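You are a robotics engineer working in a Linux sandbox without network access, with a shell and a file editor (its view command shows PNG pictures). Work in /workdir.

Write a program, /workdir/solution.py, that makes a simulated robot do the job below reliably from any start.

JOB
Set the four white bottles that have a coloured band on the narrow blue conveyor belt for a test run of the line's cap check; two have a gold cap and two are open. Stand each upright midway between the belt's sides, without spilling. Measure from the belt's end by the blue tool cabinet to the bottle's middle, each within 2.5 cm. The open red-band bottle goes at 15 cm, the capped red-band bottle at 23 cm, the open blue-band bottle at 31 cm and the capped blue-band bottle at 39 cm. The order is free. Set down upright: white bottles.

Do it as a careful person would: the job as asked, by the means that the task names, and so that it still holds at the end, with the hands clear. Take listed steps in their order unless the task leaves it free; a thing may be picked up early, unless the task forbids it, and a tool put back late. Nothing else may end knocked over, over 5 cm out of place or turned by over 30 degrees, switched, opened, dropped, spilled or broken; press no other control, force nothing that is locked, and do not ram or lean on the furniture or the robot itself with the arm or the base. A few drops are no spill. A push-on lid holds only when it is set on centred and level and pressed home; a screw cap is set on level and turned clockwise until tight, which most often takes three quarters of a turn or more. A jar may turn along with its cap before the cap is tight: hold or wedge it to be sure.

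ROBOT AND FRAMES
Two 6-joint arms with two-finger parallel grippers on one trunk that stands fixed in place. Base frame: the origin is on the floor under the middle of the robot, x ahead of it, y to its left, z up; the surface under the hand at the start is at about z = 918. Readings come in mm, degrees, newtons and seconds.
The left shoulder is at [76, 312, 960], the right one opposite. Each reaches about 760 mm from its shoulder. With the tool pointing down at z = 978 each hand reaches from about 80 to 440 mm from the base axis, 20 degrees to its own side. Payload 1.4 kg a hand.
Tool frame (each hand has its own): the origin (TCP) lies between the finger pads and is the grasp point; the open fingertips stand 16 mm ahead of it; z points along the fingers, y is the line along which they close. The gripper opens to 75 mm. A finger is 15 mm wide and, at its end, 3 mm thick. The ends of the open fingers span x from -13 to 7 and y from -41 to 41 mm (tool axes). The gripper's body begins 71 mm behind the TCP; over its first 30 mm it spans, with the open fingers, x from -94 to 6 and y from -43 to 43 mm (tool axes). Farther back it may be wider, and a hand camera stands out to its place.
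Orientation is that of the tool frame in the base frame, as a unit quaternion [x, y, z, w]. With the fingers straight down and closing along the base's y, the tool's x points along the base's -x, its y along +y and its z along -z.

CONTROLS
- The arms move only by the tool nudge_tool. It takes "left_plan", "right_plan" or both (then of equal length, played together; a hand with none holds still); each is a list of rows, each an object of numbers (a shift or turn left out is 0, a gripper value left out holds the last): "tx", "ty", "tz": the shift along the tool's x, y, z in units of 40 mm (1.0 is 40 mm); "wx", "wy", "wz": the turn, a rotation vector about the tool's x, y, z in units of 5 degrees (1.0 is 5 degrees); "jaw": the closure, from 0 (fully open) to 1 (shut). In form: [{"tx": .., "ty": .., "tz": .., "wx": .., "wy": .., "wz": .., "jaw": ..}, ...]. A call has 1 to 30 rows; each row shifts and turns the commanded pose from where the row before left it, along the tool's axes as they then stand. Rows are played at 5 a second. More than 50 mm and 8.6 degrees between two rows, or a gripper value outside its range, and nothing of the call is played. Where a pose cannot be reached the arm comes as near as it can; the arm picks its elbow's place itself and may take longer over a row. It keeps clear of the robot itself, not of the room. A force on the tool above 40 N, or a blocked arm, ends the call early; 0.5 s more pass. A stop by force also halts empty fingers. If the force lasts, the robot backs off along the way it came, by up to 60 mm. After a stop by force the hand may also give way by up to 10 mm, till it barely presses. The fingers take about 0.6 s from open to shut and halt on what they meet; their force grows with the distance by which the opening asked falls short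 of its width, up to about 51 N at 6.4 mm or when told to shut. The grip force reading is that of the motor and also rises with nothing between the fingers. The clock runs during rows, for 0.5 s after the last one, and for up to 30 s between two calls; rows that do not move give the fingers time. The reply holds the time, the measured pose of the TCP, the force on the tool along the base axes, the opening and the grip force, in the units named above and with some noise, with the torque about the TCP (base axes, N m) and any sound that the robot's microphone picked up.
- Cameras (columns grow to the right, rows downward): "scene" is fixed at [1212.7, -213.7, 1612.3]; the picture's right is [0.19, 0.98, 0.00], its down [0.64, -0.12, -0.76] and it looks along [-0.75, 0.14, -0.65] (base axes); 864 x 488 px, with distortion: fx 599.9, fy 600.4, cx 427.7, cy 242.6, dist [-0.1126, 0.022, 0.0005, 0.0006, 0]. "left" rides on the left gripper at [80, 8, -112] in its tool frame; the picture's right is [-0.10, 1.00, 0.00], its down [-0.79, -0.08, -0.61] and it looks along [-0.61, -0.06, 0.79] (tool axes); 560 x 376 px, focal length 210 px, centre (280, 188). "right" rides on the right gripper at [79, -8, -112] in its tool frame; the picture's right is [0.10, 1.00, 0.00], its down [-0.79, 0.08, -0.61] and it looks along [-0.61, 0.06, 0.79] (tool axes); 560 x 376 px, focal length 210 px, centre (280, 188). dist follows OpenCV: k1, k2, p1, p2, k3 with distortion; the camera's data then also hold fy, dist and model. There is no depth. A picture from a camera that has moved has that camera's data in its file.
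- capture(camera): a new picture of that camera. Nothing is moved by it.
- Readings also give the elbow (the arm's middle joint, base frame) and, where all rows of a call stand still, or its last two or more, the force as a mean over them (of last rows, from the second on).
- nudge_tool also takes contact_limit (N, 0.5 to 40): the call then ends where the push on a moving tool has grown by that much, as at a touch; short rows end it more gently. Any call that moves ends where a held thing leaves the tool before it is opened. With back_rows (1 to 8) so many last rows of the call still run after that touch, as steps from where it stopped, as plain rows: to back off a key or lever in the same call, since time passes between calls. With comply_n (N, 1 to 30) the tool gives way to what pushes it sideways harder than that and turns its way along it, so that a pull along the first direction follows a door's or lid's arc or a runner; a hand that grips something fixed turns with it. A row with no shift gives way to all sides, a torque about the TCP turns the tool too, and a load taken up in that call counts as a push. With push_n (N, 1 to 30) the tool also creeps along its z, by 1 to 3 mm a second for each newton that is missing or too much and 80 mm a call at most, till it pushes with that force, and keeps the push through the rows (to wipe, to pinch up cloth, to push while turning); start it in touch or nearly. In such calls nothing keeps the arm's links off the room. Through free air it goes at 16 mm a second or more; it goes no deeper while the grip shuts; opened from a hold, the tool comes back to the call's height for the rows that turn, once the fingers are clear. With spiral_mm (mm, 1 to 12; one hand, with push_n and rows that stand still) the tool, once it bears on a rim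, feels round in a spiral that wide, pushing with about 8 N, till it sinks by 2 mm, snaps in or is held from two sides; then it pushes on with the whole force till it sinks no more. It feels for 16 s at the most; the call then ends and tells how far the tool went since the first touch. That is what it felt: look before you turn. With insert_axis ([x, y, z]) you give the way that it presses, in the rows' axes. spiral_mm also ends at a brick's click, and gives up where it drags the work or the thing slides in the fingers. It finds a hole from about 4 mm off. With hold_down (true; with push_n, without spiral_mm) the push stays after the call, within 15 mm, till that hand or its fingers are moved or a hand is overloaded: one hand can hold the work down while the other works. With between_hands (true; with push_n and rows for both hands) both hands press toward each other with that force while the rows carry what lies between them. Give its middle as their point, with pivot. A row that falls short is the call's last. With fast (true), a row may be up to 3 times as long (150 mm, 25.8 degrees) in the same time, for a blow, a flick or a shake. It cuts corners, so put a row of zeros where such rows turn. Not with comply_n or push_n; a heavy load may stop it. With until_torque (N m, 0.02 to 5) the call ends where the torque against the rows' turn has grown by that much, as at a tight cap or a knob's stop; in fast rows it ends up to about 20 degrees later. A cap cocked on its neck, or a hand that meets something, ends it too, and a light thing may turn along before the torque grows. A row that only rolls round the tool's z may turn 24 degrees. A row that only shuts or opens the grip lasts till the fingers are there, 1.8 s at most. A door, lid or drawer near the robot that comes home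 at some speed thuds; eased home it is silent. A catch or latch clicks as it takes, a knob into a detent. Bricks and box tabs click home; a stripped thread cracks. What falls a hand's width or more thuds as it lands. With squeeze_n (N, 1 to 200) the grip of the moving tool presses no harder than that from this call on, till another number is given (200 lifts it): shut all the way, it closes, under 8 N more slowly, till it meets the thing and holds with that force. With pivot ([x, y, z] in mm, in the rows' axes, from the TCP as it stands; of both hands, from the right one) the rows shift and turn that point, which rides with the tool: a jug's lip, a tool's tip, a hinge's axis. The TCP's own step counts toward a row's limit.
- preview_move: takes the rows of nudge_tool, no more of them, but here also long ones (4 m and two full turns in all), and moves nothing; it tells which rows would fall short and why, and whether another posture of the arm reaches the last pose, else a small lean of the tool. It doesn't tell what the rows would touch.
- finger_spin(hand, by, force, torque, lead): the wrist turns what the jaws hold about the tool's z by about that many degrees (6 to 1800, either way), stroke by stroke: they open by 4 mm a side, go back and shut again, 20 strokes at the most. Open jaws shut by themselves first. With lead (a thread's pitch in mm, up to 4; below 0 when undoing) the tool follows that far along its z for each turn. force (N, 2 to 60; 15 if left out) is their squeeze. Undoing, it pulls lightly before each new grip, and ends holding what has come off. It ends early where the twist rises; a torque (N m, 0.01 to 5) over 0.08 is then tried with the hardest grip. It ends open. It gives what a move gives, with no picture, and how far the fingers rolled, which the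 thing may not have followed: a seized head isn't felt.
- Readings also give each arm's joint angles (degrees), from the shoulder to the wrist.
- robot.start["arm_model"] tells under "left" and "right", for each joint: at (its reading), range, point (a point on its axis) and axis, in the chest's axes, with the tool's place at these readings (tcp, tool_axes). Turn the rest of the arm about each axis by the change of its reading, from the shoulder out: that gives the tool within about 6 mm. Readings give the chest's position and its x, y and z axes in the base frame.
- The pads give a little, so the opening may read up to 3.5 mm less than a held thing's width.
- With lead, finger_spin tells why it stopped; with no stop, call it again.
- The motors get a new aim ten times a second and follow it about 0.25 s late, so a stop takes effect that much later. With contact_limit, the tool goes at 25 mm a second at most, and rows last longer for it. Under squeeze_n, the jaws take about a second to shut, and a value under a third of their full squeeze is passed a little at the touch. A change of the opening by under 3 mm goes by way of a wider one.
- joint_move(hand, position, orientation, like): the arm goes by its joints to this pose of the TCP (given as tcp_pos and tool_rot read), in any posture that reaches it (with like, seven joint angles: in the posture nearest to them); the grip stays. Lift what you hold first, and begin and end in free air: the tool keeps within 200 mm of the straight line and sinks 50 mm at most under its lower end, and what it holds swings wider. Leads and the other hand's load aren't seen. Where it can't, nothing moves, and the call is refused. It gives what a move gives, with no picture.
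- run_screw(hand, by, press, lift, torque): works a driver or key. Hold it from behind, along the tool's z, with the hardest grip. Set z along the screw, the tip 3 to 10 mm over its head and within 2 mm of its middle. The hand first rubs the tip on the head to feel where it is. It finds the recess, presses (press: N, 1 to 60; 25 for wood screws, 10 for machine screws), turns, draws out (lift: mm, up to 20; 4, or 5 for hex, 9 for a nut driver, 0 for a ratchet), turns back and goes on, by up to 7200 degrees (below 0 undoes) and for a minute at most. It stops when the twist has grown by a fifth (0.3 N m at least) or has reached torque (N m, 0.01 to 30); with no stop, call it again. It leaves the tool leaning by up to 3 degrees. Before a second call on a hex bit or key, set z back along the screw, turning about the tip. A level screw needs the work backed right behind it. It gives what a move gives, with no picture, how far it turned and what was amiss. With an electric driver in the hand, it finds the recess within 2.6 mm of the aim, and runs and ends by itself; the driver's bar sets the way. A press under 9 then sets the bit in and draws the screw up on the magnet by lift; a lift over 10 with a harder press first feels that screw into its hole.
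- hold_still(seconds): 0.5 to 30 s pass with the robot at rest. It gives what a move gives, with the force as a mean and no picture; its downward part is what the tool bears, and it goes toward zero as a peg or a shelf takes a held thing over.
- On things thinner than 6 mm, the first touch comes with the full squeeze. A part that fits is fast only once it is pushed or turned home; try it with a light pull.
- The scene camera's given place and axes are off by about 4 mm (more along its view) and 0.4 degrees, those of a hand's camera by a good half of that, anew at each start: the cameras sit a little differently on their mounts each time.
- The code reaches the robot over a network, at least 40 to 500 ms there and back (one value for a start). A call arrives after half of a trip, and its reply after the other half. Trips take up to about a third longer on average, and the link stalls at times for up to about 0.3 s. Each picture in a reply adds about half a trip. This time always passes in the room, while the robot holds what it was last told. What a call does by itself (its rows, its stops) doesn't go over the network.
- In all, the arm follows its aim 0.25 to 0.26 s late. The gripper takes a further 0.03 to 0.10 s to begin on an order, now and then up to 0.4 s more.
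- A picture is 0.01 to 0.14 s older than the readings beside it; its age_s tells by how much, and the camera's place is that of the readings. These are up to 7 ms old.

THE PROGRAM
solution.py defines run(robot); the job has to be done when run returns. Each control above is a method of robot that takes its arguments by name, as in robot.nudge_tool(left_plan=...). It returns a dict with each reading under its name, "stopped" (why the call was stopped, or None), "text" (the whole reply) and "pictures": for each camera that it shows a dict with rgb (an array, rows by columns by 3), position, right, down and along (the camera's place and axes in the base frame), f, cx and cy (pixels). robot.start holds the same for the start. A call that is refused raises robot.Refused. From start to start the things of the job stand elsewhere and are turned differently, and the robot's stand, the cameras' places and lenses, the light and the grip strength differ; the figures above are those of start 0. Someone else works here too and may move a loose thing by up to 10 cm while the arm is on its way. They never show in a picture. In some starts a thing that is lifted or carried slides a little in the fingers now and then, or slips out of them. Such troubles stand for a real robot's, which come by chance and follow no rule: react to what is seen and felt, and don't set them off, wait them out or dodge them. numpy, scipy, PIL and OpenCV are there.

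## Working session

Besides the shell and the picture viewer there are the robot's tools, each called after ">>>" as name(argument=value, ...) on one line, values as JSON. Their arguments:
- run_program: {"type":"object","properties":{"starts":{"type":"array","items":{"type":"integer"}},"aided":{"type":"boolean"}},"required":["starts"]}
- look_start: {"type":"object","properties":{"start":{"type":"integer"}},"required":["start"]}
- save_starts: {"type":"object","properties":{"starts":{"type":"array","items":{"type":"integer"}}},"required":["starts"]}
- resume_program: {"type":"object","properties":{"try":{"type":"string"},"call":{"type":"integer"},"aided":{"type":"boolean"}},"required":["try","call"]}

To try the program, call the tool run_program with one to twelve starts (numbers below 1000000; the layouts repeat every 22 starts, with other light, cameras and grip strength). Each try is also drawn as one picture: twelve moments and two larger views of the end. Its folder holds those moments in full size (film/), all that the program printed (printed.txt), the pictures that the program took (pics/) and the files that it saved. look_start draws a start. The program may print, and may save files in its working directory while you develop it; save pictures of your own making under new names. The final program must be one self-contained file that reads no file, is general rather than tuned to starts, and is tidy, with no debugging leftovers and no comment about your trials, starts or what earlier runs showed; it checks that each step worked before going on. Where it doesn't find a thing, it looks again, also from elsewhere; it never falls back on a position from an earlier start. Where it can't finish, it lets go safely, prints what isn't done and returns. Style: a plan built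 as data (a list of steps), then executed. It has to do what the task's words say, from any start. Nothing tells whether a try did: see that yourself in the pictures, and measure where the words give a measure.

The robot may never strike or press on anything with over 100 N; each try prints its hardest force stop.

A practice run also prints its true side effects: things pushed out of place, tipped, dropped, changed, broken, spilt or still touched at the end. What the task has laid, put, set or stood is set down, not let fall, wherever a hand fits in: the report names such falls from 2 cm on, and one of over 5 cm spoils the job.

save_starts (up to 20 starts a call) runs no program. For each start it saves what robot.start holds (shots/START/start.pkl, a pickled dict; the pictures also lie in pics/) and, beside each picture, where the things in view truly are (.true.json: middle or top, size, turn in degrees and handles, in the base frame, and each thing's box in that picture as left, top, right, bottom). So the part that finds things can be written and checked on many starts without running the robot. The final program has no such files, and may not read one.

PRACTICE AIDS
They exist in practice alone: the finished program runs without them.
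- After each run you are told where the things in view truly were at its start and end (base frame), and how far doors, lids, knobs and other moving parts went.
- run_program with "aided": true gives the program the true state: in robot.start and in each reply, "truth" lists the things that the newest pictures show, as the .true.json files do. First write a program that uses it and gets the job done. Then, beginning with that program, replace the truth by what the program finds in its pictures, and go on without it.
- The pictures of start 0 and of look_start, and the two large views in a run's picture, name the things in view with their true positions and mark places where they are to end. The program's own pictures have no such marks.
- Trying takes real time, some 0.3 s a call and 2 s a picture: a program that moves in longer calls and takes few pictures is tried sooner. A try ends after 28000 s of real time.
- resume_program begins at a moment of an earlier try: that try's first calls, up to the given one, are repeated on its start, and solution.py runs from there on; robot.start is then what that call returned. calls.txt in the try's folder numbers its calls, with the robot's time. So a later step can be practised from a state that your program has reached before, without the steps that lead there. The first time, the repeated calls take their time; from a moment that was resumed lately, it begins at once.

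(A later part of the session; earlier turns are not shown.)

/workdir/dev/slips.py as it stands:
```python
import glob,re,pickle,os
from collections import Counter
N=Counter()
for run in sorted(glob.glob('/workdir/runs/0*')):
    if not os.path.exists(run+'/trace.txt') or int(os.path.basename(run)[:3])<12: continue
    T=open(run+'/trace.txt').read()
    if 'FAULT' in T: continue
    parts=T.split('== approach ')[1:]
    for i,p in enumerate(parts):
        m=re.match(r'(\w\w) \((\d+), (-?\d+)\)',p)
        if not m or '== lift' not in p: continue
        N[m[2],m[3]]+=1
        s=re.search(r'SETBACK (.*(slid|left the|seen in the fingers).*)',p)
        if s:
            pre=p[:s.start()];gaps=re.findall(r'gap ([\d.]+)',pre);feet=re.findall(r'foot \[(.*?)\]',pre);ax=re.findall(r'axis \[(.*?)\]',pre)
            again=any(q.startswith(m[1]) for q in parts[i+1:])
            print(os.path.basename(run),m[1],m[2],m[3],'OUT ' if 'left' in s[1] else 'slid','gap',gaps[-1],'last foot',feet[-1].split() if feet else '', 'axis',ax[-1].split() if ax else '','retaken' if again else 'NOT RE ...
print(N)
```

>>> run_program(starts=[289,311,292,314,305,327])

```text
start 289: the program ran to its end; ended at 400 s after 226 calls; force stops 0; side effects: none; picture: runs/031_start289/film.png
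truly, at the start (base frame, mm): sample bottle middle [570.0, -403.0, 964.0], turned -22.0 degrees; belt's tail end top [680.0, -290.0, 920.0], turned -180.0 degrees; sample bottle middle [402.0, -269.0, 964.0], turned -52.0 degrees; reject bottle middle [373.0, -204.0, 964.0], turned -50.0 degrees; reject bottle middle [440.0, -170.0, 964.0], turned -85.0 degrees; inspection lamp switch middle [500.0, -562.0, 951.0], turned to 0.0 degrees (shut 0.0, open 90.0); gold cap middle [402.0, -269.0, 1007.0], turned -52.0 degrees; microfibre cloth middle [549.0, 499.0, 893.0]; gold cap middle [373.0, -204.0, 1007.0], turned -50.0 degrees
truly, at the end (base frame, mm): sample bottle middle [680.0, -306.0, 966.0], turned -2.0 degrees; belt's tail end top [680.0, -290.0, 920.0], turned -180.0 degrees; sample bottle middle [679.0, -385.0, 966.0], turned -127.0 degrees; reject bottle middle [681.0, -223.0, 966.0], turned -60.0 degrees; reject bottle middle [682.0, -147.0, 966.0], turned -120.0 degrees; microfibre cloth middle [549.0, 499.0, 893.0]; inspection lamp switch middle [500.0, -562.0, 951.0], turned to 0.0 degrees (shut 0.0, open 90.0); stop gate middle [622.0, -456.0, 981.0], turned to 0.0 degrees (shut 0.0, open 90.0)
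truly, parts that move: inspection lamp switch turns from 0 (shut) to 90 (open) degrees: 0 at the start, 0 to 0 on the way, 0 at the end; stop gate turns from 0 (shut) to 90 (open) degrees: 0 at the start, 0 to 0 on the way, 0 at the end; direction switch turns from 0 (shut) to 90 (open) degrees: 0 at the start, 0 to 0 on the way, 0 at the end; speed dial turns from 0 (shut) to 90 (open) degrees: 45 at the start, 45 to 45 on the way, 45 at the end; main switch turns from 0 (shut) to 90 (open) degrees: 90 at the start, 90 to 90 on the way, 90 at the end; counter reset button slides from 0 (shut) to 4 (open) mm: -0 at the start, -0 to -0 on the way, -0 at the end; jog button slides from 0 (shut) to 4 (open) mm: -0 at the start, -0 to -0 on the way, -0 at the end; carton belt switch turns from 0 (shut) to 90 (open) degrees: 0 at the start, 0 to 0 on the way, 0 at the end
Done: the open red-band bottle at 15 cm.
Done: the capped red-band bottle at 23 cm.
Done: the open blue-band bottle at 31 cm.
Done: the capped blue-band bottle at 39 cm.
calls 226 cpu 26

start 311: the program ran to its end; ended at 455 s after 266 calls; force stops 0; side effects: none; picture: runs/031_start311/film.png
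truly, at the start (base frame, mm): sample bottle middle [570.0, -403.0, 964.0], turned -22.0 degrees; belt's tail end top [680.0, -290.0, 920.0], turned -180.0 degrees; sample bottle middle [402.0, -269.0, 964.0], turned -52.0 degrees; reject bottle middle [373.0, -204.0, 964.0], turned -50.0 degrees; reject bottle middle [440.0, -170.0, 964.0], turned -85.0 degrees; inspection lamp switch middle [500.0, -562.0, 951.0], turned to 0.0 degrees (shut 0.0, open 90.0); gold cap middle [402.0, -269.0, 1007.0], turned -52.0 degrees; microfibre cloth middle [549.0, 499.0, 893.0]; gold cap middle [373.0, -204.0, 1007.0], turned -50.0 degrees
truly, at the end (base frame, mm): sample bottle middle [679.0, -307.0, 966.0], turned -2.0 degrees; belt's tail end top [680.0, -290.0, 920.0], turned -180.0 degrees; sample bottle middle [680.0, -389.0, 966.0], turned -135.0 degrees; reject bottle middle [681.0, -227.0, 966.0], turned -63.0 degrees; reject bottle middle [681.0, -148.0, 966.0], turned -121.0 degrees; microfibre cloth middle [549.0, 499.0, 893.0]; inspection lamp switch middle [500.0, -562.0, 951.0], turned to 0.0 degrees (shut 0.0, open 90.0); stop gate middle [622.0, -456.0, 981.0], turned to 0.0 degrees (shut 0.0, open 90.0)
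truly, parts that move: inspection lamp switch turns from 0 (shut) to 90 (open) degrees: 0 at the start, 0 to 0 on the way, 0 at the end; stop gate turns from 0 (shut) to 90 (open) degrees: 0 at the start, 0 to 0 on the way, 0 at the end; direction switch turns from 0 (shut) to 90 (open) degrees: 0 at the start, 0 to 0 on the way, 0 at the end; speed dial turns from 0 (shut) to 90 (open) degrees: 45 at the start, 45 to 45 on the way, 45 at the end; main switch turns from 0 (shut) to 90 (open) degrees: 90 at the start, 90 to 90 on the way, 90 at the end; counter reset button slides from 0 (shut) to 4 (open) mm: -0 at the start, -0 to -0 on the way, -0 at the end; jog button slides from 0 (shut) to 4 (open) mm: -0 at the start, -0 to -0 on the way, -0 at the end; carton belt switch turns from 0 (shut) to 90 (open) degrees: 0 at the start, 0 to 0 on the way, 0 at the end
Looking again, as the capped blue-band bottle has slid in the fingers.
Done: the open red-band bottle at 15 cm.
Done: the capped red-band bottle at 23 cm.
Done: the open blue-band bottle at 31 cm.
Done: the capped blue-band bottle at 39 cm.
calls 266 cpu 36

start 292: the program ran to its end; ended at 391 s after 244 calls; force stops 0; side effects: none; picture: runs/031_start292/film.png
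truly, at the start (base frame, mm): sample bottle middle [380.0, -456.0, 964.0], turned -111.0 degrees; belt's tail end top [629.0, -544.0, 920.0], turned 135.0 degrees; sample bottle middle [343.0, -374.0, 964.0], turned -138.0 degrees; reject bottle middle [499.0, -250.0, 964.0], turned 11.0 degrees; reject bottle middle [555.0, -281.0, 964.0], turned 136.0 degrees; gold cap middle [499.0, -250.0, 1007.0], turned 11.0 degrees; gold cap middle [343.0, -374.0, 1007.0], turned -138.0 degrees; stop gate middle [471.0, -621.0, 981.0], turned to 0.0 degrees (shut 0.0, open 90.0); inspection lamp switch middle [310.0, -610.0, 951.0], turned to 0.0 degrees (shut 0.0, open 90.0); direction switch middle [686.0, -665.0, 986.0], turned to 0.0 degrees (shut 0.0, open 90.0); main switch middle [880.0, -470.0, 985.0], turned to 90.0 degrees (shut 0.0, open 90.0)
truly, at the end (base frame, mm): sample bottle middle [624.0, -551.0, 966.0], turned -117.0 degrees; belt's tail end top [629.0, -544.0, 920.0], turned 135.0 degrees; sample bottle middle [570.0, -608.0, 966.0], turned -167.0 degrees; reject bottle middle [674.0, -496.0, 966.0], turned 17.0 degrees; reject bottle middle [735.0, -441.0, 966.0], turned 105.0 degrees; inspection lamp switch middle [310.0, -610.0, 951.0], turned to 0.0 degrees (shut 0.0, open 90.0); stop gate middle [471.0, -621.0, 981.0], turned to 0.0 degrees (shut 0.0, open 90.0); gold cap middle [570.0, -608.0, 1009.0], turned -167.0 degrees
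truly, parts that move: stop gate turns from 0 (shut) to 90 (open) degrees: 0 at the start, 0 to 0 on the way, 0 at the end; inspection lamp switch turns from 0 (shut) to 90 (open) degrees: 0 at the start, 0 to 0 on the way, 0 at the end; direction switch turns from 0 (shut) to 90 (open) degrees: 0 at the start, 0 to 0 on the way, 0 at the end; main switch turns from 0 (shut) to 90 (open) degrees: 90 at the start, 90 to 90 on the way, 90 at the end; speed dial turns from 0 (shut) to 90 (open) degrees: 45 at the start, 45 to 45 on the way, 45 at the end; jog button slides from 0 (shut) to 4 (open) mm: -0 at the start, -0 to -0 on the way, -0 at the end; counter reset button slides from 0 (shut) to 4 (open) mm: -0 at the start, -0 to -0 on the way, -0 at the end; stop button slides from 0 (shut) to 4 (open) mm: -0 at the start, -0 to -0 on the way, -0 at the end
Done: the open red-band bottle at 15 cm.
Done: the capped red-band bottle at 23 cm.
Done: the open blue-band bottle at 31 cm.
Done: the capped blue-band bottle at 39 cm.
calls 244 cpu 29

start 314: the program ran to its end; ended at 399 s after 255 calls; force stops 0; side effects: none; picture: runs/031_start314/film.png
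truly, at the start (base frame, mm): sample bottle middle [380.0, -456.0, 964.0], turned -111.0 degrees; belt's tail end top [629.0, -544.0, 920.0], turned 135.0 degrees; sample bottle middle [343.0, -374.0, 964.0], turned -138.0 degrees; reject bottle middle [499.0, -250.0, 964.0], turned 11.0 degrees; reject bottle middle [555.0, -281.0, 964.0], turned 136.0 degrees; gold cap middle [499.0, -250.0, 1007.0], turned 11.0 degrees; gold cap middle [343.0, -374.0, 1007.0], turned -138.0 degrees; stop gate middle [471.0, -621.0, 981.0], turned to 0.0 degrees (shut 0.0, open 90.0); inspection lamp switch middle [310.0, -610.0, 951.0], turned to 0.0 degrees (shut 0.0, open 90.0); direction switch middle [686.0, -665.0, 986.0], turned to 0.0 degrees (shut 0.0, open 90.0); main switch middle [880.0, -470.0, 985.0], turned to 90.0 degrees (shut 0.0, open 90.0)
truly, at the end (base frame, mm): sample bottle middle [620.0, -556.0, 966.0], turned -105.0 degrees; belt's tail end top [629.0, -544.0, 920.0], turned 135.0 degrees; sample bottle middle [562.0, -613.0, 966.0], turned 162.0 degrees; reject bottle middle [675.0, -500.0, 966.0], turned -14.0 degrees; reject bottle middle [728.0, -443.0, 966.0], turned 103.0 degrees; inspection lamp switch middle [310.0, -610.0, 951.0], turned to 0.0 degrees (shut 0.0, open 90.0); stop gate middle [471.0, -621.0, 981.0], turned to 0.0 degrees (shut 0.0, open 90.0); gold cap middle [562.0, -613.0, 1009.0], turned 162.0 degrees
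truly, parts that move: stop gate turns from 0 (shut) to 90 (open) degrees: 0 at the start, 0 to 0 on the way, 0 at the end; inspection lamp switch turns from 0 (shut) to 90 (open) degrees: 0 at the start, 0 to 0 on the way, 0 at the end; direction switch turns from 0 (shut) to 90 (open) degrees: 0 at the start, 0 to 0 on the way, 0 at the end; main switch turns from 0 (shut) to 90 (open) degrees: 90 at the start, 90 to 90 on the way, 90 at the end; speed dial turns from 0 (shut) to 90 (open) degrees: 45 at the start, 45 to 45 on the way, 45 at the end; start button slides from 0 (shut) to 4 (open) mm: -0 at the start, -0 to -0 on the way, -0 at the end; stop button slides from 0 (shut) to 4 (open) mm: -0 at the start, -0 to -0 on the way, -0 at the end; jog button slides from 0 (shut) to 4 (open) mm: -0 at the start, -0 to -0 on the way, -0 at the end
Looking again, as the capped blue-band bottle has slid in the fingers.
Done: the open red-band bottle at 15 cm.
Done: the capped red-band bottle at 23 cm.
Done: the open blue-band bottle at 31 cm.
Done: the capped blue-band bottle at 39 cm.
calls 255 cpu 38

start 305: the program ran to its end; ended at 378 s after 261 calls; force stops 0; side effects: none; picture: runs/031_start305/film.png
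truly, at the start (base frame, mm): sample bottle middle [484.0, -311.0, 964.0], turned -133.0 degrees; belt's tail end top [730.0, -140.0, 920.0], turned -180.0 degrees; sample bottle middle [431.0, -221.0, 964.0], turned -126.0 degrees; reject bottle middle [381.0, -154.0, 964.0], turned -106.0 degrees; reject bottle middle [479.0, 15.0, 964.0], turned 108.0 degrees; gold cap middle [431.0, -221.0, 1007.0], turned -126.0 degrees; inspection lamp switch middle [550.0, -412.0, 951.0], turned to 0.0 degrees (shut 0.0, open 90.0); gold cap middle [381.0, -154.0, 1007.0], turned -106.0 degrees; tester hood middle [513.0, -770.0, 1046.0], turned to -0.0 degrees (shut 0.0, open 95.0)
truly, at the end (base frame, mm): sample bottle middle [733.0, -155.0, 966.0], turned -116.0 degrees; belt's tail end top [730.0, -140.0, 920.0], turned -180.0 degrees; sample bottle middle [729.0, -233.0, 966.0], turned -157.0 degrees; reject bottle middle [728.0, -76.0, 966.0], turned -112.0 degrees; reject bottle middle [724.0, 6.0, 966.0], turned 95.0 degrees
truly, parts that move: inspection lamp switch turns from 0 (shut) to 90 (open) degrees: 0 at the start, 0 to 0 on the way, 0 at the end; tester hood turns from 0 (shut) to 95 (open) degrees: -0 at the start, -0 to -0 on the way, -0 at the end; stop gate turns from 0 (shut) to 90 (open) degrees: 0 at the start, 0 to 0 on the way, 0 at the end; main switch turns from 0 (shut) to 90 (open) degrees: 90 at the start, 90 to 90 on the way, 90 at the end; direction switch turns from 0 (shut) to 90 (open) degrees: 0 at the start, 0 to 0 on the way, 0 at the end; emergency stop slides from 0 (shut) to 8 (open) mm: 0 at the start, 0 to 0 on the way, 0 at the end; carton belt switch turns from 0 (shut) to 90 (open) degrees: 0 at the start, 0 to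 0 on the way, 0 at the end; counter reset button slides from 0 (shut) to 4 (open) mm: -0 at the start, -0 to -0 on the way, -0 at the end
Looking again, as the open red-band bottle isn't where it was.
Looking again, as something has come in the way of the hand.
Done: the open red-band bottle at 15 cm.
Done: the capped red-band bottle at 23 cm.
Done: the open blue-band bottle at 31 cm.
Done: the capped blue-band bottle at 39 cm.
calls 261 cpu 32

start 327: the program ran to its end; ended at 440 s after 301 calls; force stops 0; side effects: none; picture: runs/031_start327/film.png
truly, at the start (base frame, mm): sample bottle middle [484.0, -311.0, 964.0], turned -133.0 degrees; belt's tail end top [730.0, -140.0, 920.0], turned -180.0 degrees; sample bottle middle [431.0, -221.0, 964.0], turned -126.0 degrees; reject bottle middle [381.0, -154.0, 964.0], turned -106.0 degrees; reject bottle middle [479.0, 15.0, 964.0], turned 108.0 degrees; gold cap middle [431.0, -221.0, 1007.0], turned -126.0 degrees; inspection lamp switch middle [550.0, -412.0, 951.0], turned to 0.0 degrees (shut 0.0, open 90.0); gold cap middle [381.0, -154.0, 1007.0], turned -106.0 degrees; tester hood middle [513.0, -770.0, 1046.0], turned to -0.0 degrees (shut 0.0, open 95.0)
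truly, at the end (base frame, mm): sample bottle middle [728.0, -160.0, 966.0], turned -119.0 degrees; belt's tail end top [730.0, -140.0, 920.0], turned -180.0 degrees; sample bottle middle [731.0, -240.0, 966.0], turned -159.0 degrees; reject bottle middle [729.0, -82.0, 966.0], turned -113.0 degrees; reject bottle middle [730.0, -8.0, 966.0], turned 96.0 degrees; inspection lamp switch middle [550.0, -412.0, 951.0], turned to 0.0 degrees (shut 0.0, open 90.0)
truly, parts that move: inspection lamp switch turns from 0 (shut) to 90 (open) degrees: 0 at the start, 0 to 0 on the way, 0 at the end; tester hood turns from 0 (shut) to 95 (open) degrees: -0 at the start, -0 to -0 on the way, -0 at the end; stop gate turns from 0 (shut) to 90 (open) degrees: 0 at the start, 0 to 0 on the way, 0 at the end; main switch turns from 0 (shut) to 90 (open) degrees: 90 at the start, 90 to 90 on the way, 90 at the end; direction switch turns from 0 (shut) to 90 (open) degrees: 0 at the start, 0 to 0 on the way, 0 at the end; emergency stop slides from 0 (shut) to 8 (open) mm: 0 at the start, 0 to 0 on the way, 0 at the end; carton belt switch turns from 0 (shut) to 90 (open) degrees: 0 at the start, 0 to 0 on the way, 0 at the end; counter reset button slides from 0 (shut) to 4 (open) mm: -0 at the start, -0 to -0 on the way, -0 at the end
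Looking again, as the move was stopped (stopped in row 8 (right hand): the held thing left the tool; the commanded pose is now the measured one).
Looking again, as the move was stopped (stopped in row 7 (right hand): the held thing left the tool; the commanded pose is now the measured one).
Done: the open red-band bottle at 15 cm.
Done: the capped red-band bottle at 23 cm.
Done: the open blue-band bottle at 31 cm.
Done: the capped blue-band bottle at 39 cm.
calls 301 cpu 39
```

```bash
cd /workdir; for s in 289 311 292 314 305 327; do echo "=== $s"; grep -E "^(== approach|!!|  REACH)" runs/031_start$s/trace.txt | cut -c1-130; done; python dev/slips.py | tail -6; awk '/== approach/{n++} n==3{exit} n>=1{print}' runs/031_start305/trace.txt | grep -vE "^(locate)" | cut -c1-200 | head -40
```

```text
=== 289
== approach bc (59, 2) [ 405.4 -269.1  977.    44.9   37.5] [ 685.8 -389.5  979.   -26.1   37.5] [388.  -0. 920.]
== approach rc (50, 3) [ 378.  -204.2  968.    16.8   37.5] [ 687.5 -228.3  970.     6.5   37.5] [228.  -0. 920.]
== approach ro (59, 2) [ 444.2 -170.3  977.    18.6   30. ] [ 686.7 -149.2  979.   -16.4   30. ] [148.  -0. 920.]
== approach bo (59, 2) [ 574.4 -406.4  977.   -21.6   35. ] [ 686.3 -308.7  979.    -0.8   35. ] [308.  -0. 920.]
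=== 311
== approach bc (59, 2) [ 409.8 -267.9  977.    45.    37.5] [ 687.8 -389.7  979.   -26.1   37.5] [388.  -0. 920.]
!! SETBACK the capped blue-band bottle has slid in the fingers
== approach bc (59, 2) [ 475.7 -256.2  977.    35.9   40. ] [ 687.8 -389.7  979.   -26.1   40. ] [388.  -0. 920.]
== approach rc (50, 3) [ 381.8 -203.2  968.    16.7   37.5] [ 689.2 -228.5  970.     6.5   37.5] [228.  -0. 920.]
== approach bo (59, 2) [ 578.3 -404.7  977.   -21.4   35. ] [ 688.1 -308.9  979.    -0.8   35. ] [308.  -0. 920.]
== approach ro (59, 2) [ 448.4 -169.7  977.    18.5   30. ] [ 688.3 -149.4  979.   -16.4   30. ] [148.  -0. 920.]
=== 292
== approach bc (50, 3) [ 343.7 -372.7  968.   -34.2   35. ] [ 567.  -609.6  970.   -61.3   35. ] [388.  -0. 920.]
== approach rc (50, 3) [ 501.5 -247.8  968.   -23.1   35. ] [ 681.8 -494.9  970.   -17.4   35. ] [228.  -0. 920.]
== approach ro (59, 2) [ 556.9 -277.7  977.     2.6   25. ] [ 737.4 -438.6  979.   -29.5   25. ] [148.  -0. 920.]
== approach bo (59, 2) [ 379.6 -454.9  977.   -35.8   30. ] [ 623.7 -551.8  979.   -42.    30. ] [308.  -0. 920.]
=== 314
== approach bc (50, 3) [ 343.9 -364.1  968.   -12.7   35. ] [ 561.6 -605.8  970.   -61.2   35. ] [388.   0. 920.]
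!! SETBACK the capped blue-band bottle has slid in the fingers
== approach bo (50, 3) [ 380.2 -447.1  968.   -24.7   42.5] [ 619.7 -548.   970.   -23.9   42.5] [308.   0. 920.]
== approach bc (59, 2) [ 394.5 -349.   977.    -8.3   32.5] [ 561.1 -604.9  979.   -61.2   32.5] [388.   0. 920.]
== approach rc (59, 2) [ 500.1 -240.   977.   -22.1   25. ] [ 675.  -491.9  979.   -47.2   25. ] [228.   0. 920.]
== approach ro (59, 2) [ 556.2 -270.9  977.     3.4   25. ] [ 732.1 -435.2  979.   -35.3   25. ] [148.   0. 920.]
=== 305
== approach ro (86, -9) [ 468.3   10.2 1004.    37.2   10. ] [ 719.5    2.2 1006.    24.6   10. ] [148.  -0. 920.]
  REACH 62 ['row 1 (row 1: the arm is stretched; short by 0.0 mm and 3.0 degrees)']
  REACH 63 ['row 1 (row 1: the arm is stretched; short by 15.0 mm and 0.0 degrees)']
!! SETBACK the open red-band bottle isn't where it was
== approach rc (59, 2) [ 379.3 -153.2  977.    24.7   20. ] [729.5 -73.2 979.   24.7  20. ] [228.  -0. 920.]
!! SETBACK something has come in the way of the hand
== approach rc (85, 0) [ 377.5 -154.  1003.    24.7   15. ] [ 727.7  -74.  1005.    18.7   15. ] [228.  -0. 920.]
== approach bc (59, 2) [ 429.5 -220.7  977.    12.1   22.5] [ 729.6 -234.7  979.   -18.4   22.5] [388.  -0. 920.]
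  REACH 194 ['row 8 (row 8: the arm is stretched; short by 4.0 mm and 0.0 degrees)']
== approach bo (59, 2) [ 482.7 -311.8  977.   -11.6   22.5] [ 729.7 -153.8  979.     6.3   22.5] [308.  -0. 920.]
=== 327
== approach ro (86, -9) [ 475.1   12.8 1004.    37.    12.5] [ 723.7   -1.4 1006.    24.2   12.5] [148.  -0. 920.]
!! SETBACK the move was stopped (stopped in row 8 (right hand): the held thing left the tool; the commanded pose is now the measur
== approach ro (86, -9) [ 471.8    7.5 1004.    36.7   12.5] [ 723.7   -1.4 1006.    24.2   12.5] [148.  -0. 920.]
!! SETBACK the move was stopped (stopped in row 7 (right hand): the held thing left the tool; the commanded pose is now the measur
== approach ro (86, -9) [ 472.9    7.5 1004.    36.7   12.5] [ 723.7   -1.4 1006.    24.2   12.5] [148.  -0. 920.]
== approach rc (59, 2) [ 385.1 -149.1  977.    24.9   20. ] [733.4 -77.1 979.   18.3  20. ] [228.   0. 920.]
== approach bc (59, 2) [ 435.  -216.8  977.    12.5   22.5] [ 732.5 -238.4  979.   -18.7   22.5] [388.   0. 920.]
== approach bo (59, 2) [ 487.6 -307.8  977.   -11.    25. ] [ 733.1 -157.7  979.    -0.    25. ] [308.   0. 920.]
030_start245 bc 85 0 OUT  gap 27.4 last foot ['297.4', '167.9', '946.'] axis ['3.6', '1.5'] NOT RETAKEN
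031_start311 bc 59 2 slid gap 26.3 last foot ['256.1', '209.5', '944.7'] axis ['0.2', '0.3'] retaken
031_start314 bc 50 3 slid gap 23.9 last foot ['318.9', '285.2', '946.1'] axis ['1.1', '1.'] retaken
031_start327 ro 86 -9 OUT  gap 21.7 last foot ['139.5', '257.6', '925.7'] axis ['2.9', '1.8'] retaken
031_start327 ro 86 -9 OUT  gap 21.9 last foot ['140.', '254.3', '932.9'] axis ['2.7', '1.2'] retaken
Counter({('59', '2'): 87, ('50', '3'): 80, ('85', '0'): 30, ('86', '-9'): 6, ('85', '-5'): 3})
== approach ro (86, -9) [ 468.3   10.2 1004.    37.2   10. ] [ 719.5    2.2 1006.    24.6   10. ] [148.  -0. 920.]
drive #11 t20.4 at [ 322.4  450.7 1119.8] [26.4 45. ] lag [1.8 2.  3.6] [-0.  -0.1  0.1] gap 75.0
drive #12 t22.7 at [ 263.9  391.6 1087.9] [30.5 42.8] lag [2.6 1.3 1.5] [0.4 0.3 0.8] gap 75.0
drive #13 t25.3 at [ 188.   314.9 1057.3] [37.2 38.2] lag [ 4.5  1.1 -0.2] [0.6 0.4 0.6] gap 75.0
view #14 twist [-0.3 -2.6  1.5] offset [13.9 -1.  -6. ]
standing_bottles S ro [138.3 252.2 918. ] q1.0 g0.0 d0.1 | rc [307.9 350.2 918. ] q0.6 g1.0 d0.1 | bo [465.3 247.  918. ] q1.0 g0.0 d0.1 | bc [375.  300.1 918. ] q0.9 g1.0 d0.1
standing_bottles H ro [135.2 250.5 917.3] q1.0 g0.0 d0.4
drive #17 t30.7 at [ 174.9  301.5 1035.4] [37.6 21.5] lag [ 0.8 -0.9 -2.5] [0.1 0.5 0. ] gap 58.0
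drive #18 t33.1 at [ 170.4  295.1 1031.7] [37.3  9.1] lag [ 0.3 -1.   5.3] [ 0.  -0.3 -0.1] gap 58.0
== grasp
view #19 twist [-0.3 -2.5  1.3] offset [14.9  0.8 -6.6]
standing_bottles S ro [138.3 252.2 918. ] q1.0 g0.0 d0.1 | rc [307.9 350.2 918. ] q0.6 g1.0 d0.1 | bo [465.3 247.  918. ] q1.0 g0.0 d0.1 | bc [375.  300.1 918. ] q0.9 g1.0 d0.1
standing_bottles H ro [136.2 249.2 918.6] q0.7 g0.0 d0.1
drive #21 t36.8 at [ 146.3  263.1 1003. ] [37.3 10.4] lag [1.7 1.2 1.2] [-0.1  0.  -0.1] gap 58.0
view #22 twist [-0.3 -2.4  1.2] offset [17.   2.3 -6.1]
standing_bottles S ro [138.4 252.2 918. ] q0.9 g0.1 d0.1 | rc [307.9 350.3 918. ] q0.6 g1.0 d0.1 | bo [465.3 247.  918. ] q1.0 g0.0 d0.1 | bc [375.  300.1 918. ] q0.9 g1.0 d0.1
standing_bottles H ro [138.3 251.2 918.2] q0.9 g0.0 d0.0
drive #24 t38.9 at [ 143.9  259.8 1003. ] [37.3 10.1] lag [1.8 1.9 0.2] [-0.2  0.1 -0.1] gap 58.0
view #25 twist [-0.3 -2.5  1. ] offset [17.8  2.3 -5.9]
standing_bottles S ro [138.3 252.1 918. ] q0.9 g0.2 d0.1 | rc [307.9 350.3 918. ] q0.6 g1.0 d0.1 | bo [465.3 247.  918. ] q1.0 g0.0 d0.1 | bc [375.  300.1 918. ] q0.9 g1.0 d0.1
standing_bottles H ro [138.6 251.5 918.3] q1.0 g0.0 d0.0
shut gap 21.7
== lift
drive #28 t45.2 at [ 144.5  261.2 1015. ] [37.2 12.5] lag [  2.6   2.8 -19.5] [-0.   2.7 -0.1] gap 21.7 foot [141.4 256.  929.9]
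view #29 twist [-0.5 -2.2  1.1] offset [18.3  2.1 -5.6]
check_grip foot_t [82.8  1.  23.9] h 85.7 pitch 10.0 axis [2.2 1.7] at [140.6 258.  929. ]
standing_bottles S rc [307.9 350.3 918. ] q0.6 g1.0 d0.1 | bo [465.3 247.  918. ] q1.0 g0.0 d0.1 | bc [375.  300.1 918. ] q0.9 g1.0 d0.1
standing_bottles H 
== carry
drive #31 t48.0 at [ 144.5  259.9 1032.5] [37.5 13. ] lag [  2.    1.9 -21. ] [-0.2  2.8 -0. ] gap 21.7 foot [140.6 256.8 946.4]
drive #32 t50.7 at [ 146.   199.3 1043.3] [34.1 11.3] lag [  1.5   4.3 -10.5] [-0.1  1.9  0.2] gap 21.7 foot [141.  194.  957.4]
view #33 twist [-0.4 -2.3  1.2] offset [17.8  2.7 -5.6]
check_grip foot_t [83.2  0.9 23.5] h 86.0 pitch 9.9 axis [1.1 0.8] at [141.3 194.3 957.1]
standing_bottles S rc [307.9 350.2 918. ] q0.6 g1.0 d0.1 | bo [465.3 247.  918. ] q1.0 g0.0 d0.1 | bc [375.  300.1 918. ] q0.9 g1.0 d0.1
standing_bottles H 
drive #35 t56.8 at [ 148.8  133.2 1036.1] [31.3 11.3] lag [ 1.7  3.6 -7.5] [-0.3  1.8  0.2] gap 21.7 foot [144.6 128.  949.9]
view #36 twist [-0.6 -2.2  1.1] offset [17.7  2.  -5.6]
check_grip foot_t [83.1  1.1 23.4] h 85.9 pitch 10.0 axis [1.1 0.8] at [144.4 128.2 950. ]
standing_bottles S rc [307.9 350.2 918. ] q0.6 g1.0 d0.1 | bo [465.3 247.  918. ] q1.0 g0.0 d0.1 | bc [375.  300.1 918. ] q0.9 g1.0 d0.1
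standing_bottles H 
```

```bash
cd /workdir; awk '/== approach/{n++} n==3{exit} n>=1{print}' runs/031_start305/trace.txt | sed -n '/drive #38/,$p' | sed -E 's/\| (bo|bc) [^|]*//g' | cut -c1-170 | head -78
```

```text
drive #38 t60.7 at [ 148.4   70.4 1033.7] [28.  10.4] lag [-0.6  3.1 -7.2] [-0.4  1.4 -0.2] gap 21.8 foot [144.2  63.8 947.7]
view #39 twist [-0.6 -2.2  1.3] offset [17.5  1.8 -5.6]
check_grip foot_t [83.2  1.3 23.2] h 85.9 pitch 10.0 axis [0.4 0.3] at [143.9  64.2 947.7]
standing_bottles S rc [307.9 350.2 918. ] q0.6 g1.0 d0.1 
standing_bottles H 
locate [-0.1  0.3  0. ] of [-0.1  0.5  0. ]H
drive #41 t65.8 at [ 155.3   14.6 1027.5] [24.9 11. ] lag [ -1.1   2.9 -13.4] [-0.7  2.5 -0.4] gap 21.8 foot [151.4   8.9 941.4]
view #42 twist [-0.6 -2.   1.4] offset [17.1  1.8 -5.6]
check_grip foot_t [86.7  0.7 23.2] h 89.4 pitch 9.7 axis [1.4 0.8] at [152.4   9.6 937.9]
standing_bottles S rc [307.9 350.2 918. ] q0.5 g1.0 d0.1 
standing_bottles H 
locate [-2.6 -1.8  0. ] of [-3.4 -2.4  0. ]H
drive #44 t68.0 at [ 159.5   18.8 1038.3] [24.7 10.8] lag [ -1.    1.9 -12.7] [-0.5  2.1 -0.4] gap 21.8 foot [156.2  13.2 948.7]
drive #45 t69.4 at [ 158.5   17.5 1026.3] [24.7 11.8] lag [ -1.2   1.2 -24.5] [-0.6  3.3 -0.1] gap 21.8 foot [155.3  13.6 936.7]
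view #46 twist [-0.7 -2.6  1.3] offset [18.9  4.4 -5.6]
check_grip foot_t [83.3  0.7 23.1] h 86.1 pitch 10.0 axis [1.2 0.2] at [154.6  12.1 940.1]
standing_bottles S rc [307.9 350.2 918. ] q0.5 g1.0 d0.1 
standing_bottles H 
locate [-1.8  1.5  0. ] of [-2.4  2.   0. ]H
drive #48 t71.5 at [ 159.5   15.8 1033.4] [24.3 10.1] lag [  1.9   0.1 -28.5] [-0.3  3.8  0.1] gap 21.8 foot [155.5   8.8 947.3]
view #49 twist [-0.4 -1.9  1.6] offset [17.5  6.2 -5.6]
check_grip foot_t [83.8  1.  23.2] h 86.5 pitch 9.8 axis [1.  0.2] at [155.4  10.  946.7]
standing_bottles S rc [307.9 350.2 918. ] q0.5 g1.0 d0.1 
standing_bottles H 
locate [-1.9 -0.5  0. ] of [-2.5 -0.6  0. ]H
== set_down
drive #51 t73.9 at [ 157.1   12.9 1036.9] [24.1  8.4] lag [  4.3   0.7 -13.2] [0.3 2.3 0.2] gap 21.8 foot [151.7   3.6 950.6]
drive #52 t75.7 at [ 156.2   12.  1025.1] [24.2  9.5] lag [ 5.5 -0.1 -9.6] [0.7 2.  0.3] gap 21.8 foot [151.5   4.3 938.6]
drive #53 t77.2 at [ 153.9   12.8 1013.5] [24.9 10.6] lag [  4.6   0.3 -17.7] [0.5 2.7 0.2] gap 21.8 foot [150.1   6.5 926.8]
drive #54 t78.8 at [ 154.    12.7 1029.2] [24.9  9.2] lag [  3.6   0.2 -10. ] [0.2 2.  0.1] gap 21.8 foot [149.1   4.5 942.8]
drive #55 t80.2 at [ 153.9   12.  1010.9] [24.9 10.5] lag [  2.9   0.2 -20.7] [-0.1  2.7 -0. ] gap 21.8 foot [149.9   5.6 924.3]
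drive #56 t81.8 at [ 153.8   10.4 1008.1] [24.5 10.4] lag [  3.    0.5 -23.2] [-0.1  3.3 -0.1] gap 21.8 foot [149.8   3.8 921.5]
drive #57 t83.2 at [ 153.1    9.8 1009.8] [24.5  9.6] lag [  2.8   0.9 -17.5] [-0.   2.4 -0.1] gap 21.8 foot [148.6   2.1 923.3]
drive #58 t84.6 at [ 152.7    8.7 1009.3] [24.5  8.5] lag [  2.2  -0.1 -14. ] [ 0.   1.4 -0.2] gap 21.8 foot [147.6  -0.5 923. ]
correct [0.  0.  2.5]
drive #59 t86.4 at [ 152.8    9.  1013.7] [24.6  8.9] lag [  2.3   0.2 -13.6] [-0.1  1.8 -0.2] gap 21.8 foot [147.9   0.4 927.3]
view #60 twist [-0.3 -2.   1.4] offset [17.9  8.1 -3.1]
check_grip foot_t [83.2  0.8 22.8] h 85.9 pitch 9.7 axis [-0.9  0. ] at [148.5   0.3 928. ]
standing_bottles S rc [307.9 350.2 918. ] q0.5 g1.0 d0.1 
standing_bottles H 
correct [ 1.8 -0.8  0. ]
locate [ 1.8 -0.8  0. ] of [ 2.4 -1.1  0. ]H
correct [0.  0.  0.7]
  fit_belt 0.6 [727.1 154. ] -89.99
correct [-0.   0.6  0. ]
== release
  REACH 62 ['row 1 (row 1: the arm is stretched; short by 0.0 mm and 3.0 degrees)']
  REACH 63 ['row 1 (row 1: the arm is stretched; short by 15.0 mm and 0.0 degrees)']
drive #63 t89.9 at [ 152.5   10.1 1031.4] [24.5  7.7] lag [0. 0. 0.] [0. 0. 0.] gap 55.6
view #64 twist [-0.4  0.4  1.3] offset [18.2  6.3 -2.4]
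standing_bottles S ro [146.9   6.1 920. ] q0.8 g0.2 d0.1 | rc [307.9 350.2 918. ] q0.6 g1.0 d0.1 
standing_bottles H 
view #66 twist [-0.5  4.2  1.3] offset [18.2  6.3 -2.4]
standing_bottles S ro [146.9   6.3 920. ] q0.7 g1.0 d0.1 | rc [307.9 350.2 918. ] q0.5 g1.0 d0.1 
standing_bottles H 
!! SETBACK the open red-band bottle isn't where it was
== find_belt
== free_hand
drive #68 t93.8 at [ 159.8   27.5 1030.7] [24.7 20.1] lag [ -0.7  -0.1 -53.3] [-0.2  6.3 -0.1] gap 55.6
== find_bottles
drive #70 t99.9 at [ 212.5  137.5 1079.1] [24.3 25.4] lag [ -2.4  -6.3 -16.8] [ 0.   2.2 -0.2] gap 75.1
drive #71 t103.1 at [ 269.3  260.7 1115. ] [24.  33.2] lag [-2.5 -6.5 -7.8] [ 0.   2.2 -0.1] gap 75.1
drive #72 t105.7 at [ 322.2  376.  1124.7] [24.  42.1] lag [-4.2 -7.7 -1.1] [-0.3  1.6 -0.2] gap 75.1
drive #73 t108.3 at [ 379.5  494.9 1134.1] [23.4 52.8] lag [-3.  -6.1  3. ] [-0.3  2.4 -0.2] gap 75.1
view #74 twist [-2.   1.6  3.2] offset [18.2  6.3 -2.4]
standing_bottles S ro [146.9   6.1 920. ] q1.0 g0.0 d0.1 | rc [307.9 350.3 918. ] q0.6 g1.0 d0.1 
standing_bottles H bo [470.9 284.8 907.3] q0.9 g0.0 d1.4 
locate [ 0.1  0.5 -0.1] of [  5.6  37.8 -10.7] [10.8 36.1 -5. ]
== find_end
== approach rc (59, 2) [ 379.3 -153.2  977.    24.7   20. ] [729.5 -73.2 979.   24.7  20. ] [228.  -0. 920.]
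drive #76 t112.2 at [ 355.5  449.3 1089.2] [23.7 42.9] lag [-1.  -1.8  3.1] [-0.3  2.5  0.3] gap 75.1
drive #77 t113.8 at [ 336.8  413.4 1057.7] [24.6 37.5] lag [-0.5 -0.4  1.8] [-0.1  2.   0.2] gap 75.1
view #78 twist [-0.2 -2.6  1.9] offset [17.7  6.2 -2.6]
standing_bottles S ro [146.9   6.1 920. ] q1.0 g0.0 d0.1 | rc [307.9 350.3 918. ] q0.6 g1.0 d0.1 
standing_bottles H rc [314.7 351.7 913.2] q1.0 g1.0 d0.3 | ro [162.1  17.9 917.2] q0.8 g0.0 d1.1 
locate [ 6.2  1.5 -4.5] of [ 6.8  1.5 -4.8] [15.2 11.8 -2.8] [ 8.1  1.8 -4.7] [ 7.5  1.8 -4.7]
drive #80 t116.8 at [ 327.5  398.3 1033.7] [24.4 26. ] lag [-1.1 -0.5 -0.4] [-0.   2.7  0.1] gap 75.1
drive #81 t118.6 at [ 325.8  389.2 1018.5] [24.6 19.7] lag [-1.8 -0.6 -0.1] [0.  2.5 0.3] gap 75.1
```

```bash
cd /workdir; ls; ls dev dev/src; cat dev/build.sh; wc -l dev/src/*.py
```

```text
dev
pics
runs
shots
solution.py
start0
dev:
build.sh
common.py
eval_det.py
eval_place.py
eval_scene.py
final_v4.py
handmask.png
joint4.py
kin0.py
manh.py
moved.py
overlay.py
p1.py
p2.py
probe_lib.py
rand.py
rand2.py
rand3.py
replay.py
res.py
sheet.py
sheet_a.png
sheet_b.png
sheet_c.png
sheet_d.png
showlog.py
showlog2.py
slips.py
src
src_v1
src_v2
src_v3
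src_v4
sub.py
swing.py
t10.py
t11.py
t2.py
t3.py
t4.py
t5.py
t6.py
t7.py
t8.py
t9.py
tab.py
test_plan.py
test_scene.py
v.png
v2.png
vis.py
vis2.pkl
vis2.py
vis3.py
vis4.py

dev/src:
a_head.py
b_vision.py
c_plan.py
d_hand.py
e_job.py
z_debug.py
z_fault.py
z_fault2.py
z_fault3.py
z_fault4.py
#!/bin/bash
cd /workdir/dev/src
cat a_head.py b_vision.py c_plan.py d_hand.py e_job.py > /workdir/solution.py
[ -n "$1" ] && cat z_debug.py >> /workdir/solution.py
[ -n "$2" ] && cat $2 >> /workdir/solution.py
python -c "import ast;ast.parse(open('/workdir/solution.py').read())" && wc -l /workdir/solution.py
   78 dev/src/a_head.py
  323 dev/src/b_vision.py
  327 dev/src/c_plan.py
  145 dev/src/d_hand.py
  477 dev/src/e_job.py
   73 dev/src/z_debug.py
   25 dev/src/z_fault.py
    6 dev/src/z_fault2.py
   10 dev/src/z_fault3.py
   13 dev/src/z_fault4.py
 1477 total
```

```bash
cd /workdir; cat dev/src/a_head.py dev/src/d_hand.py
```

```text
"""Stand the four banded bottles on the conveyor belt for a test run of the cap check.

The belt and the bottles are found in the scene picture and in the hand's pictures. A plan, a
list of steps, is made from what was seen and then executed. Every step checks its own result;
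when a check fails, the robot looks again and makes a new plan for what is left.

Lengths are in mm and angles in degrees. The belt's frame has its origin under the axis of the
end roller: u runs along the belt, away from the cabinet, v across it, towards the robot.
"""
import functools
import itertools
from collections import Counter, namedtuple

import cv2
import numpy as np
from scipy import ndimage
from scipy.spatial.transform import Rotation

# ---------------------------------------------------------------- the job and its things

Kind = namedtuple("Kind", "colour capped")
GOALS = {Kind("red", False): 150.0, Kind("red", True): 230.0,
         Kind("blue", False): 310.0, Kind("blue", True): 390.0}

UP = np.array([0.0, 0.0, 1.0])
TABLE_Z, BELT_Z = 918.0, 920.0
BELT_HALF_WIDTH, ROLLER_RADIUS = 28.0, 20.0

BODY_RADIUS, NECK_RADIUS, CAP_RADIUS = 17.5, 11.3, 14.0
LABEL, BAND = (7.0, 67.6), (24.2, 38.2)     # lower and upper edge, above the bottle's foot
SHOULDER_HEIGHT, BOTTLE_HEIGHT = 76.0, 96.0


def name_of(kind):
    return f"{'capped' if kind.capped else 'open'} {kind.colour}-band bottle"


def unit(vectors):
    return vectors / np.maximum(np.linalg.norm(vectors, axis=-1, keepdims=True), 1e-9)


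def level_direction(yaw):
    yaw = np.radians(yaw)
    return np.stack([np.cos(yaw), np.sin(yaw), np.zeros_like(yaw)], -1)


def bearing(vectors):
    return np.degrees(np.arctan2(vectors[..., 1], vectors[..., 0]))


def turn(rotation_vector):
    return Rotation.from_rotvec(rotation_vector, degrees=True).as_matrix()


def turn_of(matrix):
    return Rotation.from_matrix(matrix).as_rotvec(degrees=True)


def grid(*axes):
    return np.stack(np.meshgrid(*axes, indexing="ij"), -1).reshape(-1, len(axes)).astype(float)


class Belt:
    """The belt's frame; heights stay those of the base frame."""

    def __init__(self, end, yaw):
        self.end, self.yaw = np.array([end[0], end[1], 0.0]), yaw
        self.axes = np.array([level_direction(yaw), level_direction(yaw - 90.0), UP])

    def to_base(self, points):
        return self.end + np.asarray(points, float) @ self.axes

    def from_base(self, points):
        return (np.asarray(points, float) - self.end) @ self.axes.T

    def shifted(self, along=0.0, across=0.0):
        return Belt(self.to_base([along, across, 0.0]), self.yaw)



# ---------------------------------------------------------------- moving the hand

class Setback(Exception):
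    """A step didn't work out, so the robot has to look again and plan anew."""


class NoWay(Setback):
    """The hand can't get to a stance without touching something."""


BRISK, CAREFUL, SLOW = 26.0, 14.0, 6.0                  # the most that one row shifts the hand
ROW_KEYS = ("tx", "ty", "tz", "wx", "wy", "wz")
REST = [{"tx": 0.0}]


class Hand:
    """One arm. Its pose is the motors' reading, corrected by what its camera shows of the room."""

    def __init__(self, robot, side):
        self.robot, self.side, self.reply = robot, side, robot.start
        self.arm = Arm(robot.start, side)
        self.twist, self.offset, self.offset_spread = np.eye(3), np.zeros(3), 20.0
        self.turned = np.inf                            # since the last view; the errors change with the posture
        self.command = position, rotation = self.reading
        self.camera_mount = (robot.start["pictures"][side]["position"] - position) @ rotation

    @property
    def reading(self):
        return Pose(np.array(self.reply[f"{self.side}_tcp_pos"], float),
                    Rotation.from_quat(self.reply[f"{self.side}_tool_rot"]).as_matrix())

    @property
    def pose(self):
        return Pose(self.reading.position - self.offset, self.reading.rotation @ self.twist)

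    @property
    def stance(self):
        return stance_of(self.pose)

    @property
    def gap(self):
        return self.reply[f"{self.side}_finger_gap"]

    def spheres(self):
        """The hand and the arm as they stand now."""
        return np.vstack([placed_spheres(hand_spheres(self.gap), self.pose), self.arm.solve(self.reading)[2]])

    def play(self, rows, **options):
        self.reply = self.robot.nudge_tool(**{f"{self.side}_plan": rows}, **options)
        if self.reply["stopped"] or any("out of reach" in name for name in self.reply):
            self.command = self.reading                 # the robot goes on from where it has got to
        if self.reply["stopped"]:
            raise Setback(f"the move was stopped ({self.reply['stopped']})")

    def drive(self, command, pace):
        """Take the commanded pose to a new one, starting and ending gently.

        Near full stretch the elbow has much farther to go than the hand, and then it sets the pace.
        """
        shift = command.position - self.command.position
        rotation = turn_of(self.command.rotation.T @ command.rotation)
        way = np.linspace(0, 1, 51)[:, None]
        poses = Pose(self.command.position + way * shift, self.command.rotation @ turn(way * rotation))
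        elbow_steps = np.linalg.norm(np.diff(self.arm.solve(poses)[2][:, ELBOW], axis=0), axis=-1)
        efforts = np.maximum(1.5 * elbow_steps, max(np.linalg.norm(shift), 5 * np.linalg.norm(rotation), 0.1) / 50)
        count = int(np.clip(np.ceil(1.5 * efforts.sum() / pace), 2, 28))
        eased = (1 - np.cos(np.linspace(0, np.pi, count + 1))) / 2
        shares = np.interp(eased * efforts.sum(), np.r_[0, efforts.cumsum()], way[:, 0])
        rows = []
        for done, share in zip(shares, np.diff(shares)):
            local_shift = shift @ self.command.rotation @ turn(done * rotation)
            rows.append(dict(zip(ROW_KEYS, (share * np.r_[local_shift / 40, rotation / 5]).tolist())))
        self.command, self.turned = command, self.turned + np.linalg.norm(rotation)
        self.play(rows + REST * 2)

    def move(self, stance, pace):
        """Go straight to a stance, allowing for the way the soft arm now trails its command."""
        goal, now = pose_of(stance), self.pose
        position = self.command.position + goal.position - now.position
        rotation = goal.rotation @ now.rotation.T @ self.command.rotation
        beyond_reach = max(self.arm.solve(Pose(position, rotation))[0] - LONGEST_STRETCH - 2, 0)
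        self.drive(Pose(position - beyond_reach * level_direction(self.arm.azimuth(position)), rotation), pace)
        lag = self.reading.position - self.command.position
        if np.hypot(*lag[:2]) > 30 or lag[2] > 25:
            self.shift(lag, SLOW)
            raise Setback("something holds the hand back")

    def shift(self, offset, pace):
        self.drive(Pose(self.command.position + offset, self.command.rotation), pace)

    def rise(self, height, steepest):
        """Go straight up; the wrist can't keep the fingers steep as it does."""
        x, y, _, yaw, pitch = self.stance
        self.move(np.array([x, y, height, yaw, min(pitch, steepest)]), CAREFUL)

    def settle(self, stance, tolerance):
        """Correct the command until the readings show the hand in this stance."""
        for _ in range(5):
            error = self.stance - stance
            if np.hypot(*error[:2]) < tolerance and abs(error[2]) < 2 * tolerance and np.abs(error[3:]).max() < 1.5:
                return
            self.move(stance, SLOW)

    def open_to(self, gap):
        self.play([{"jaw": 1 - gap / FULL_GAP}] + REST * 3)

    def shut(self):
        self.play([{"jaw": 1.0}] + REST * 3, squeeze_n=30)

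    def view(self, belt_yaw):
        """A new picture of the hand's camera; the room's straight edges tell how the hand truly points."""
        for _ in range(4):
            view = View(self.robot.capture(camera=self.side)["pictures"][self.side])
            position, rotation = self.reading
            if np.linalg.norm(view.position - position - rotation @ self.camera_mount) < 3:
                break
            self.play(REST * 4)                         # the arm was still swinging
        view.rotate(rotation @ self.twist @ rotation.T, position)
        view.position -= self.offset
        own_points = placed_spheres(hand_spheres(self.gap + 8), self.pose)[:, :3]
        spread = np.clip(self.turned / 35, 1, 3)
        correction = room_rotation(view, belt_yaw, spread, own_points)
        view.rotate(correction, self.pose.position)
        self.twist = rotation.T @ correction @ rotation @ self.twist
        self.turned, self.offset_spread = 0.0, max(self.offset_spread, 6 * spread)
        return view

    def correct(self, error, view=None):
        """Things whose places are known appear shifted by `error` from this hand."""
        self.offset = self.offset + error
        if view:
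            view.position -= error

    def locate(self, errors, doubts, view):
        """Correct the hand's place by the shifts, each as sure as `doubts` says, of several known things."""
        error = np.zeros(3)
        for width in np.array([4.0, 2.5, 1.5]) * self.offset_spread:    # a thing that was moved drops out
            trust = 1 / (1 + (np.linalg.norm((errors - error)[:, :2], axis=1, keepdims=True) / width) ** 4)
            weights = trust / doubts ** 2
            error = (weights * errors).sum(0) / (weights.sum(0) + 1 / (self.offset_spread * np.array([1, 1, 0.3])) ** 2)
        self.correct(error, view)
        self.offset_spread = 6.0
        return error
```

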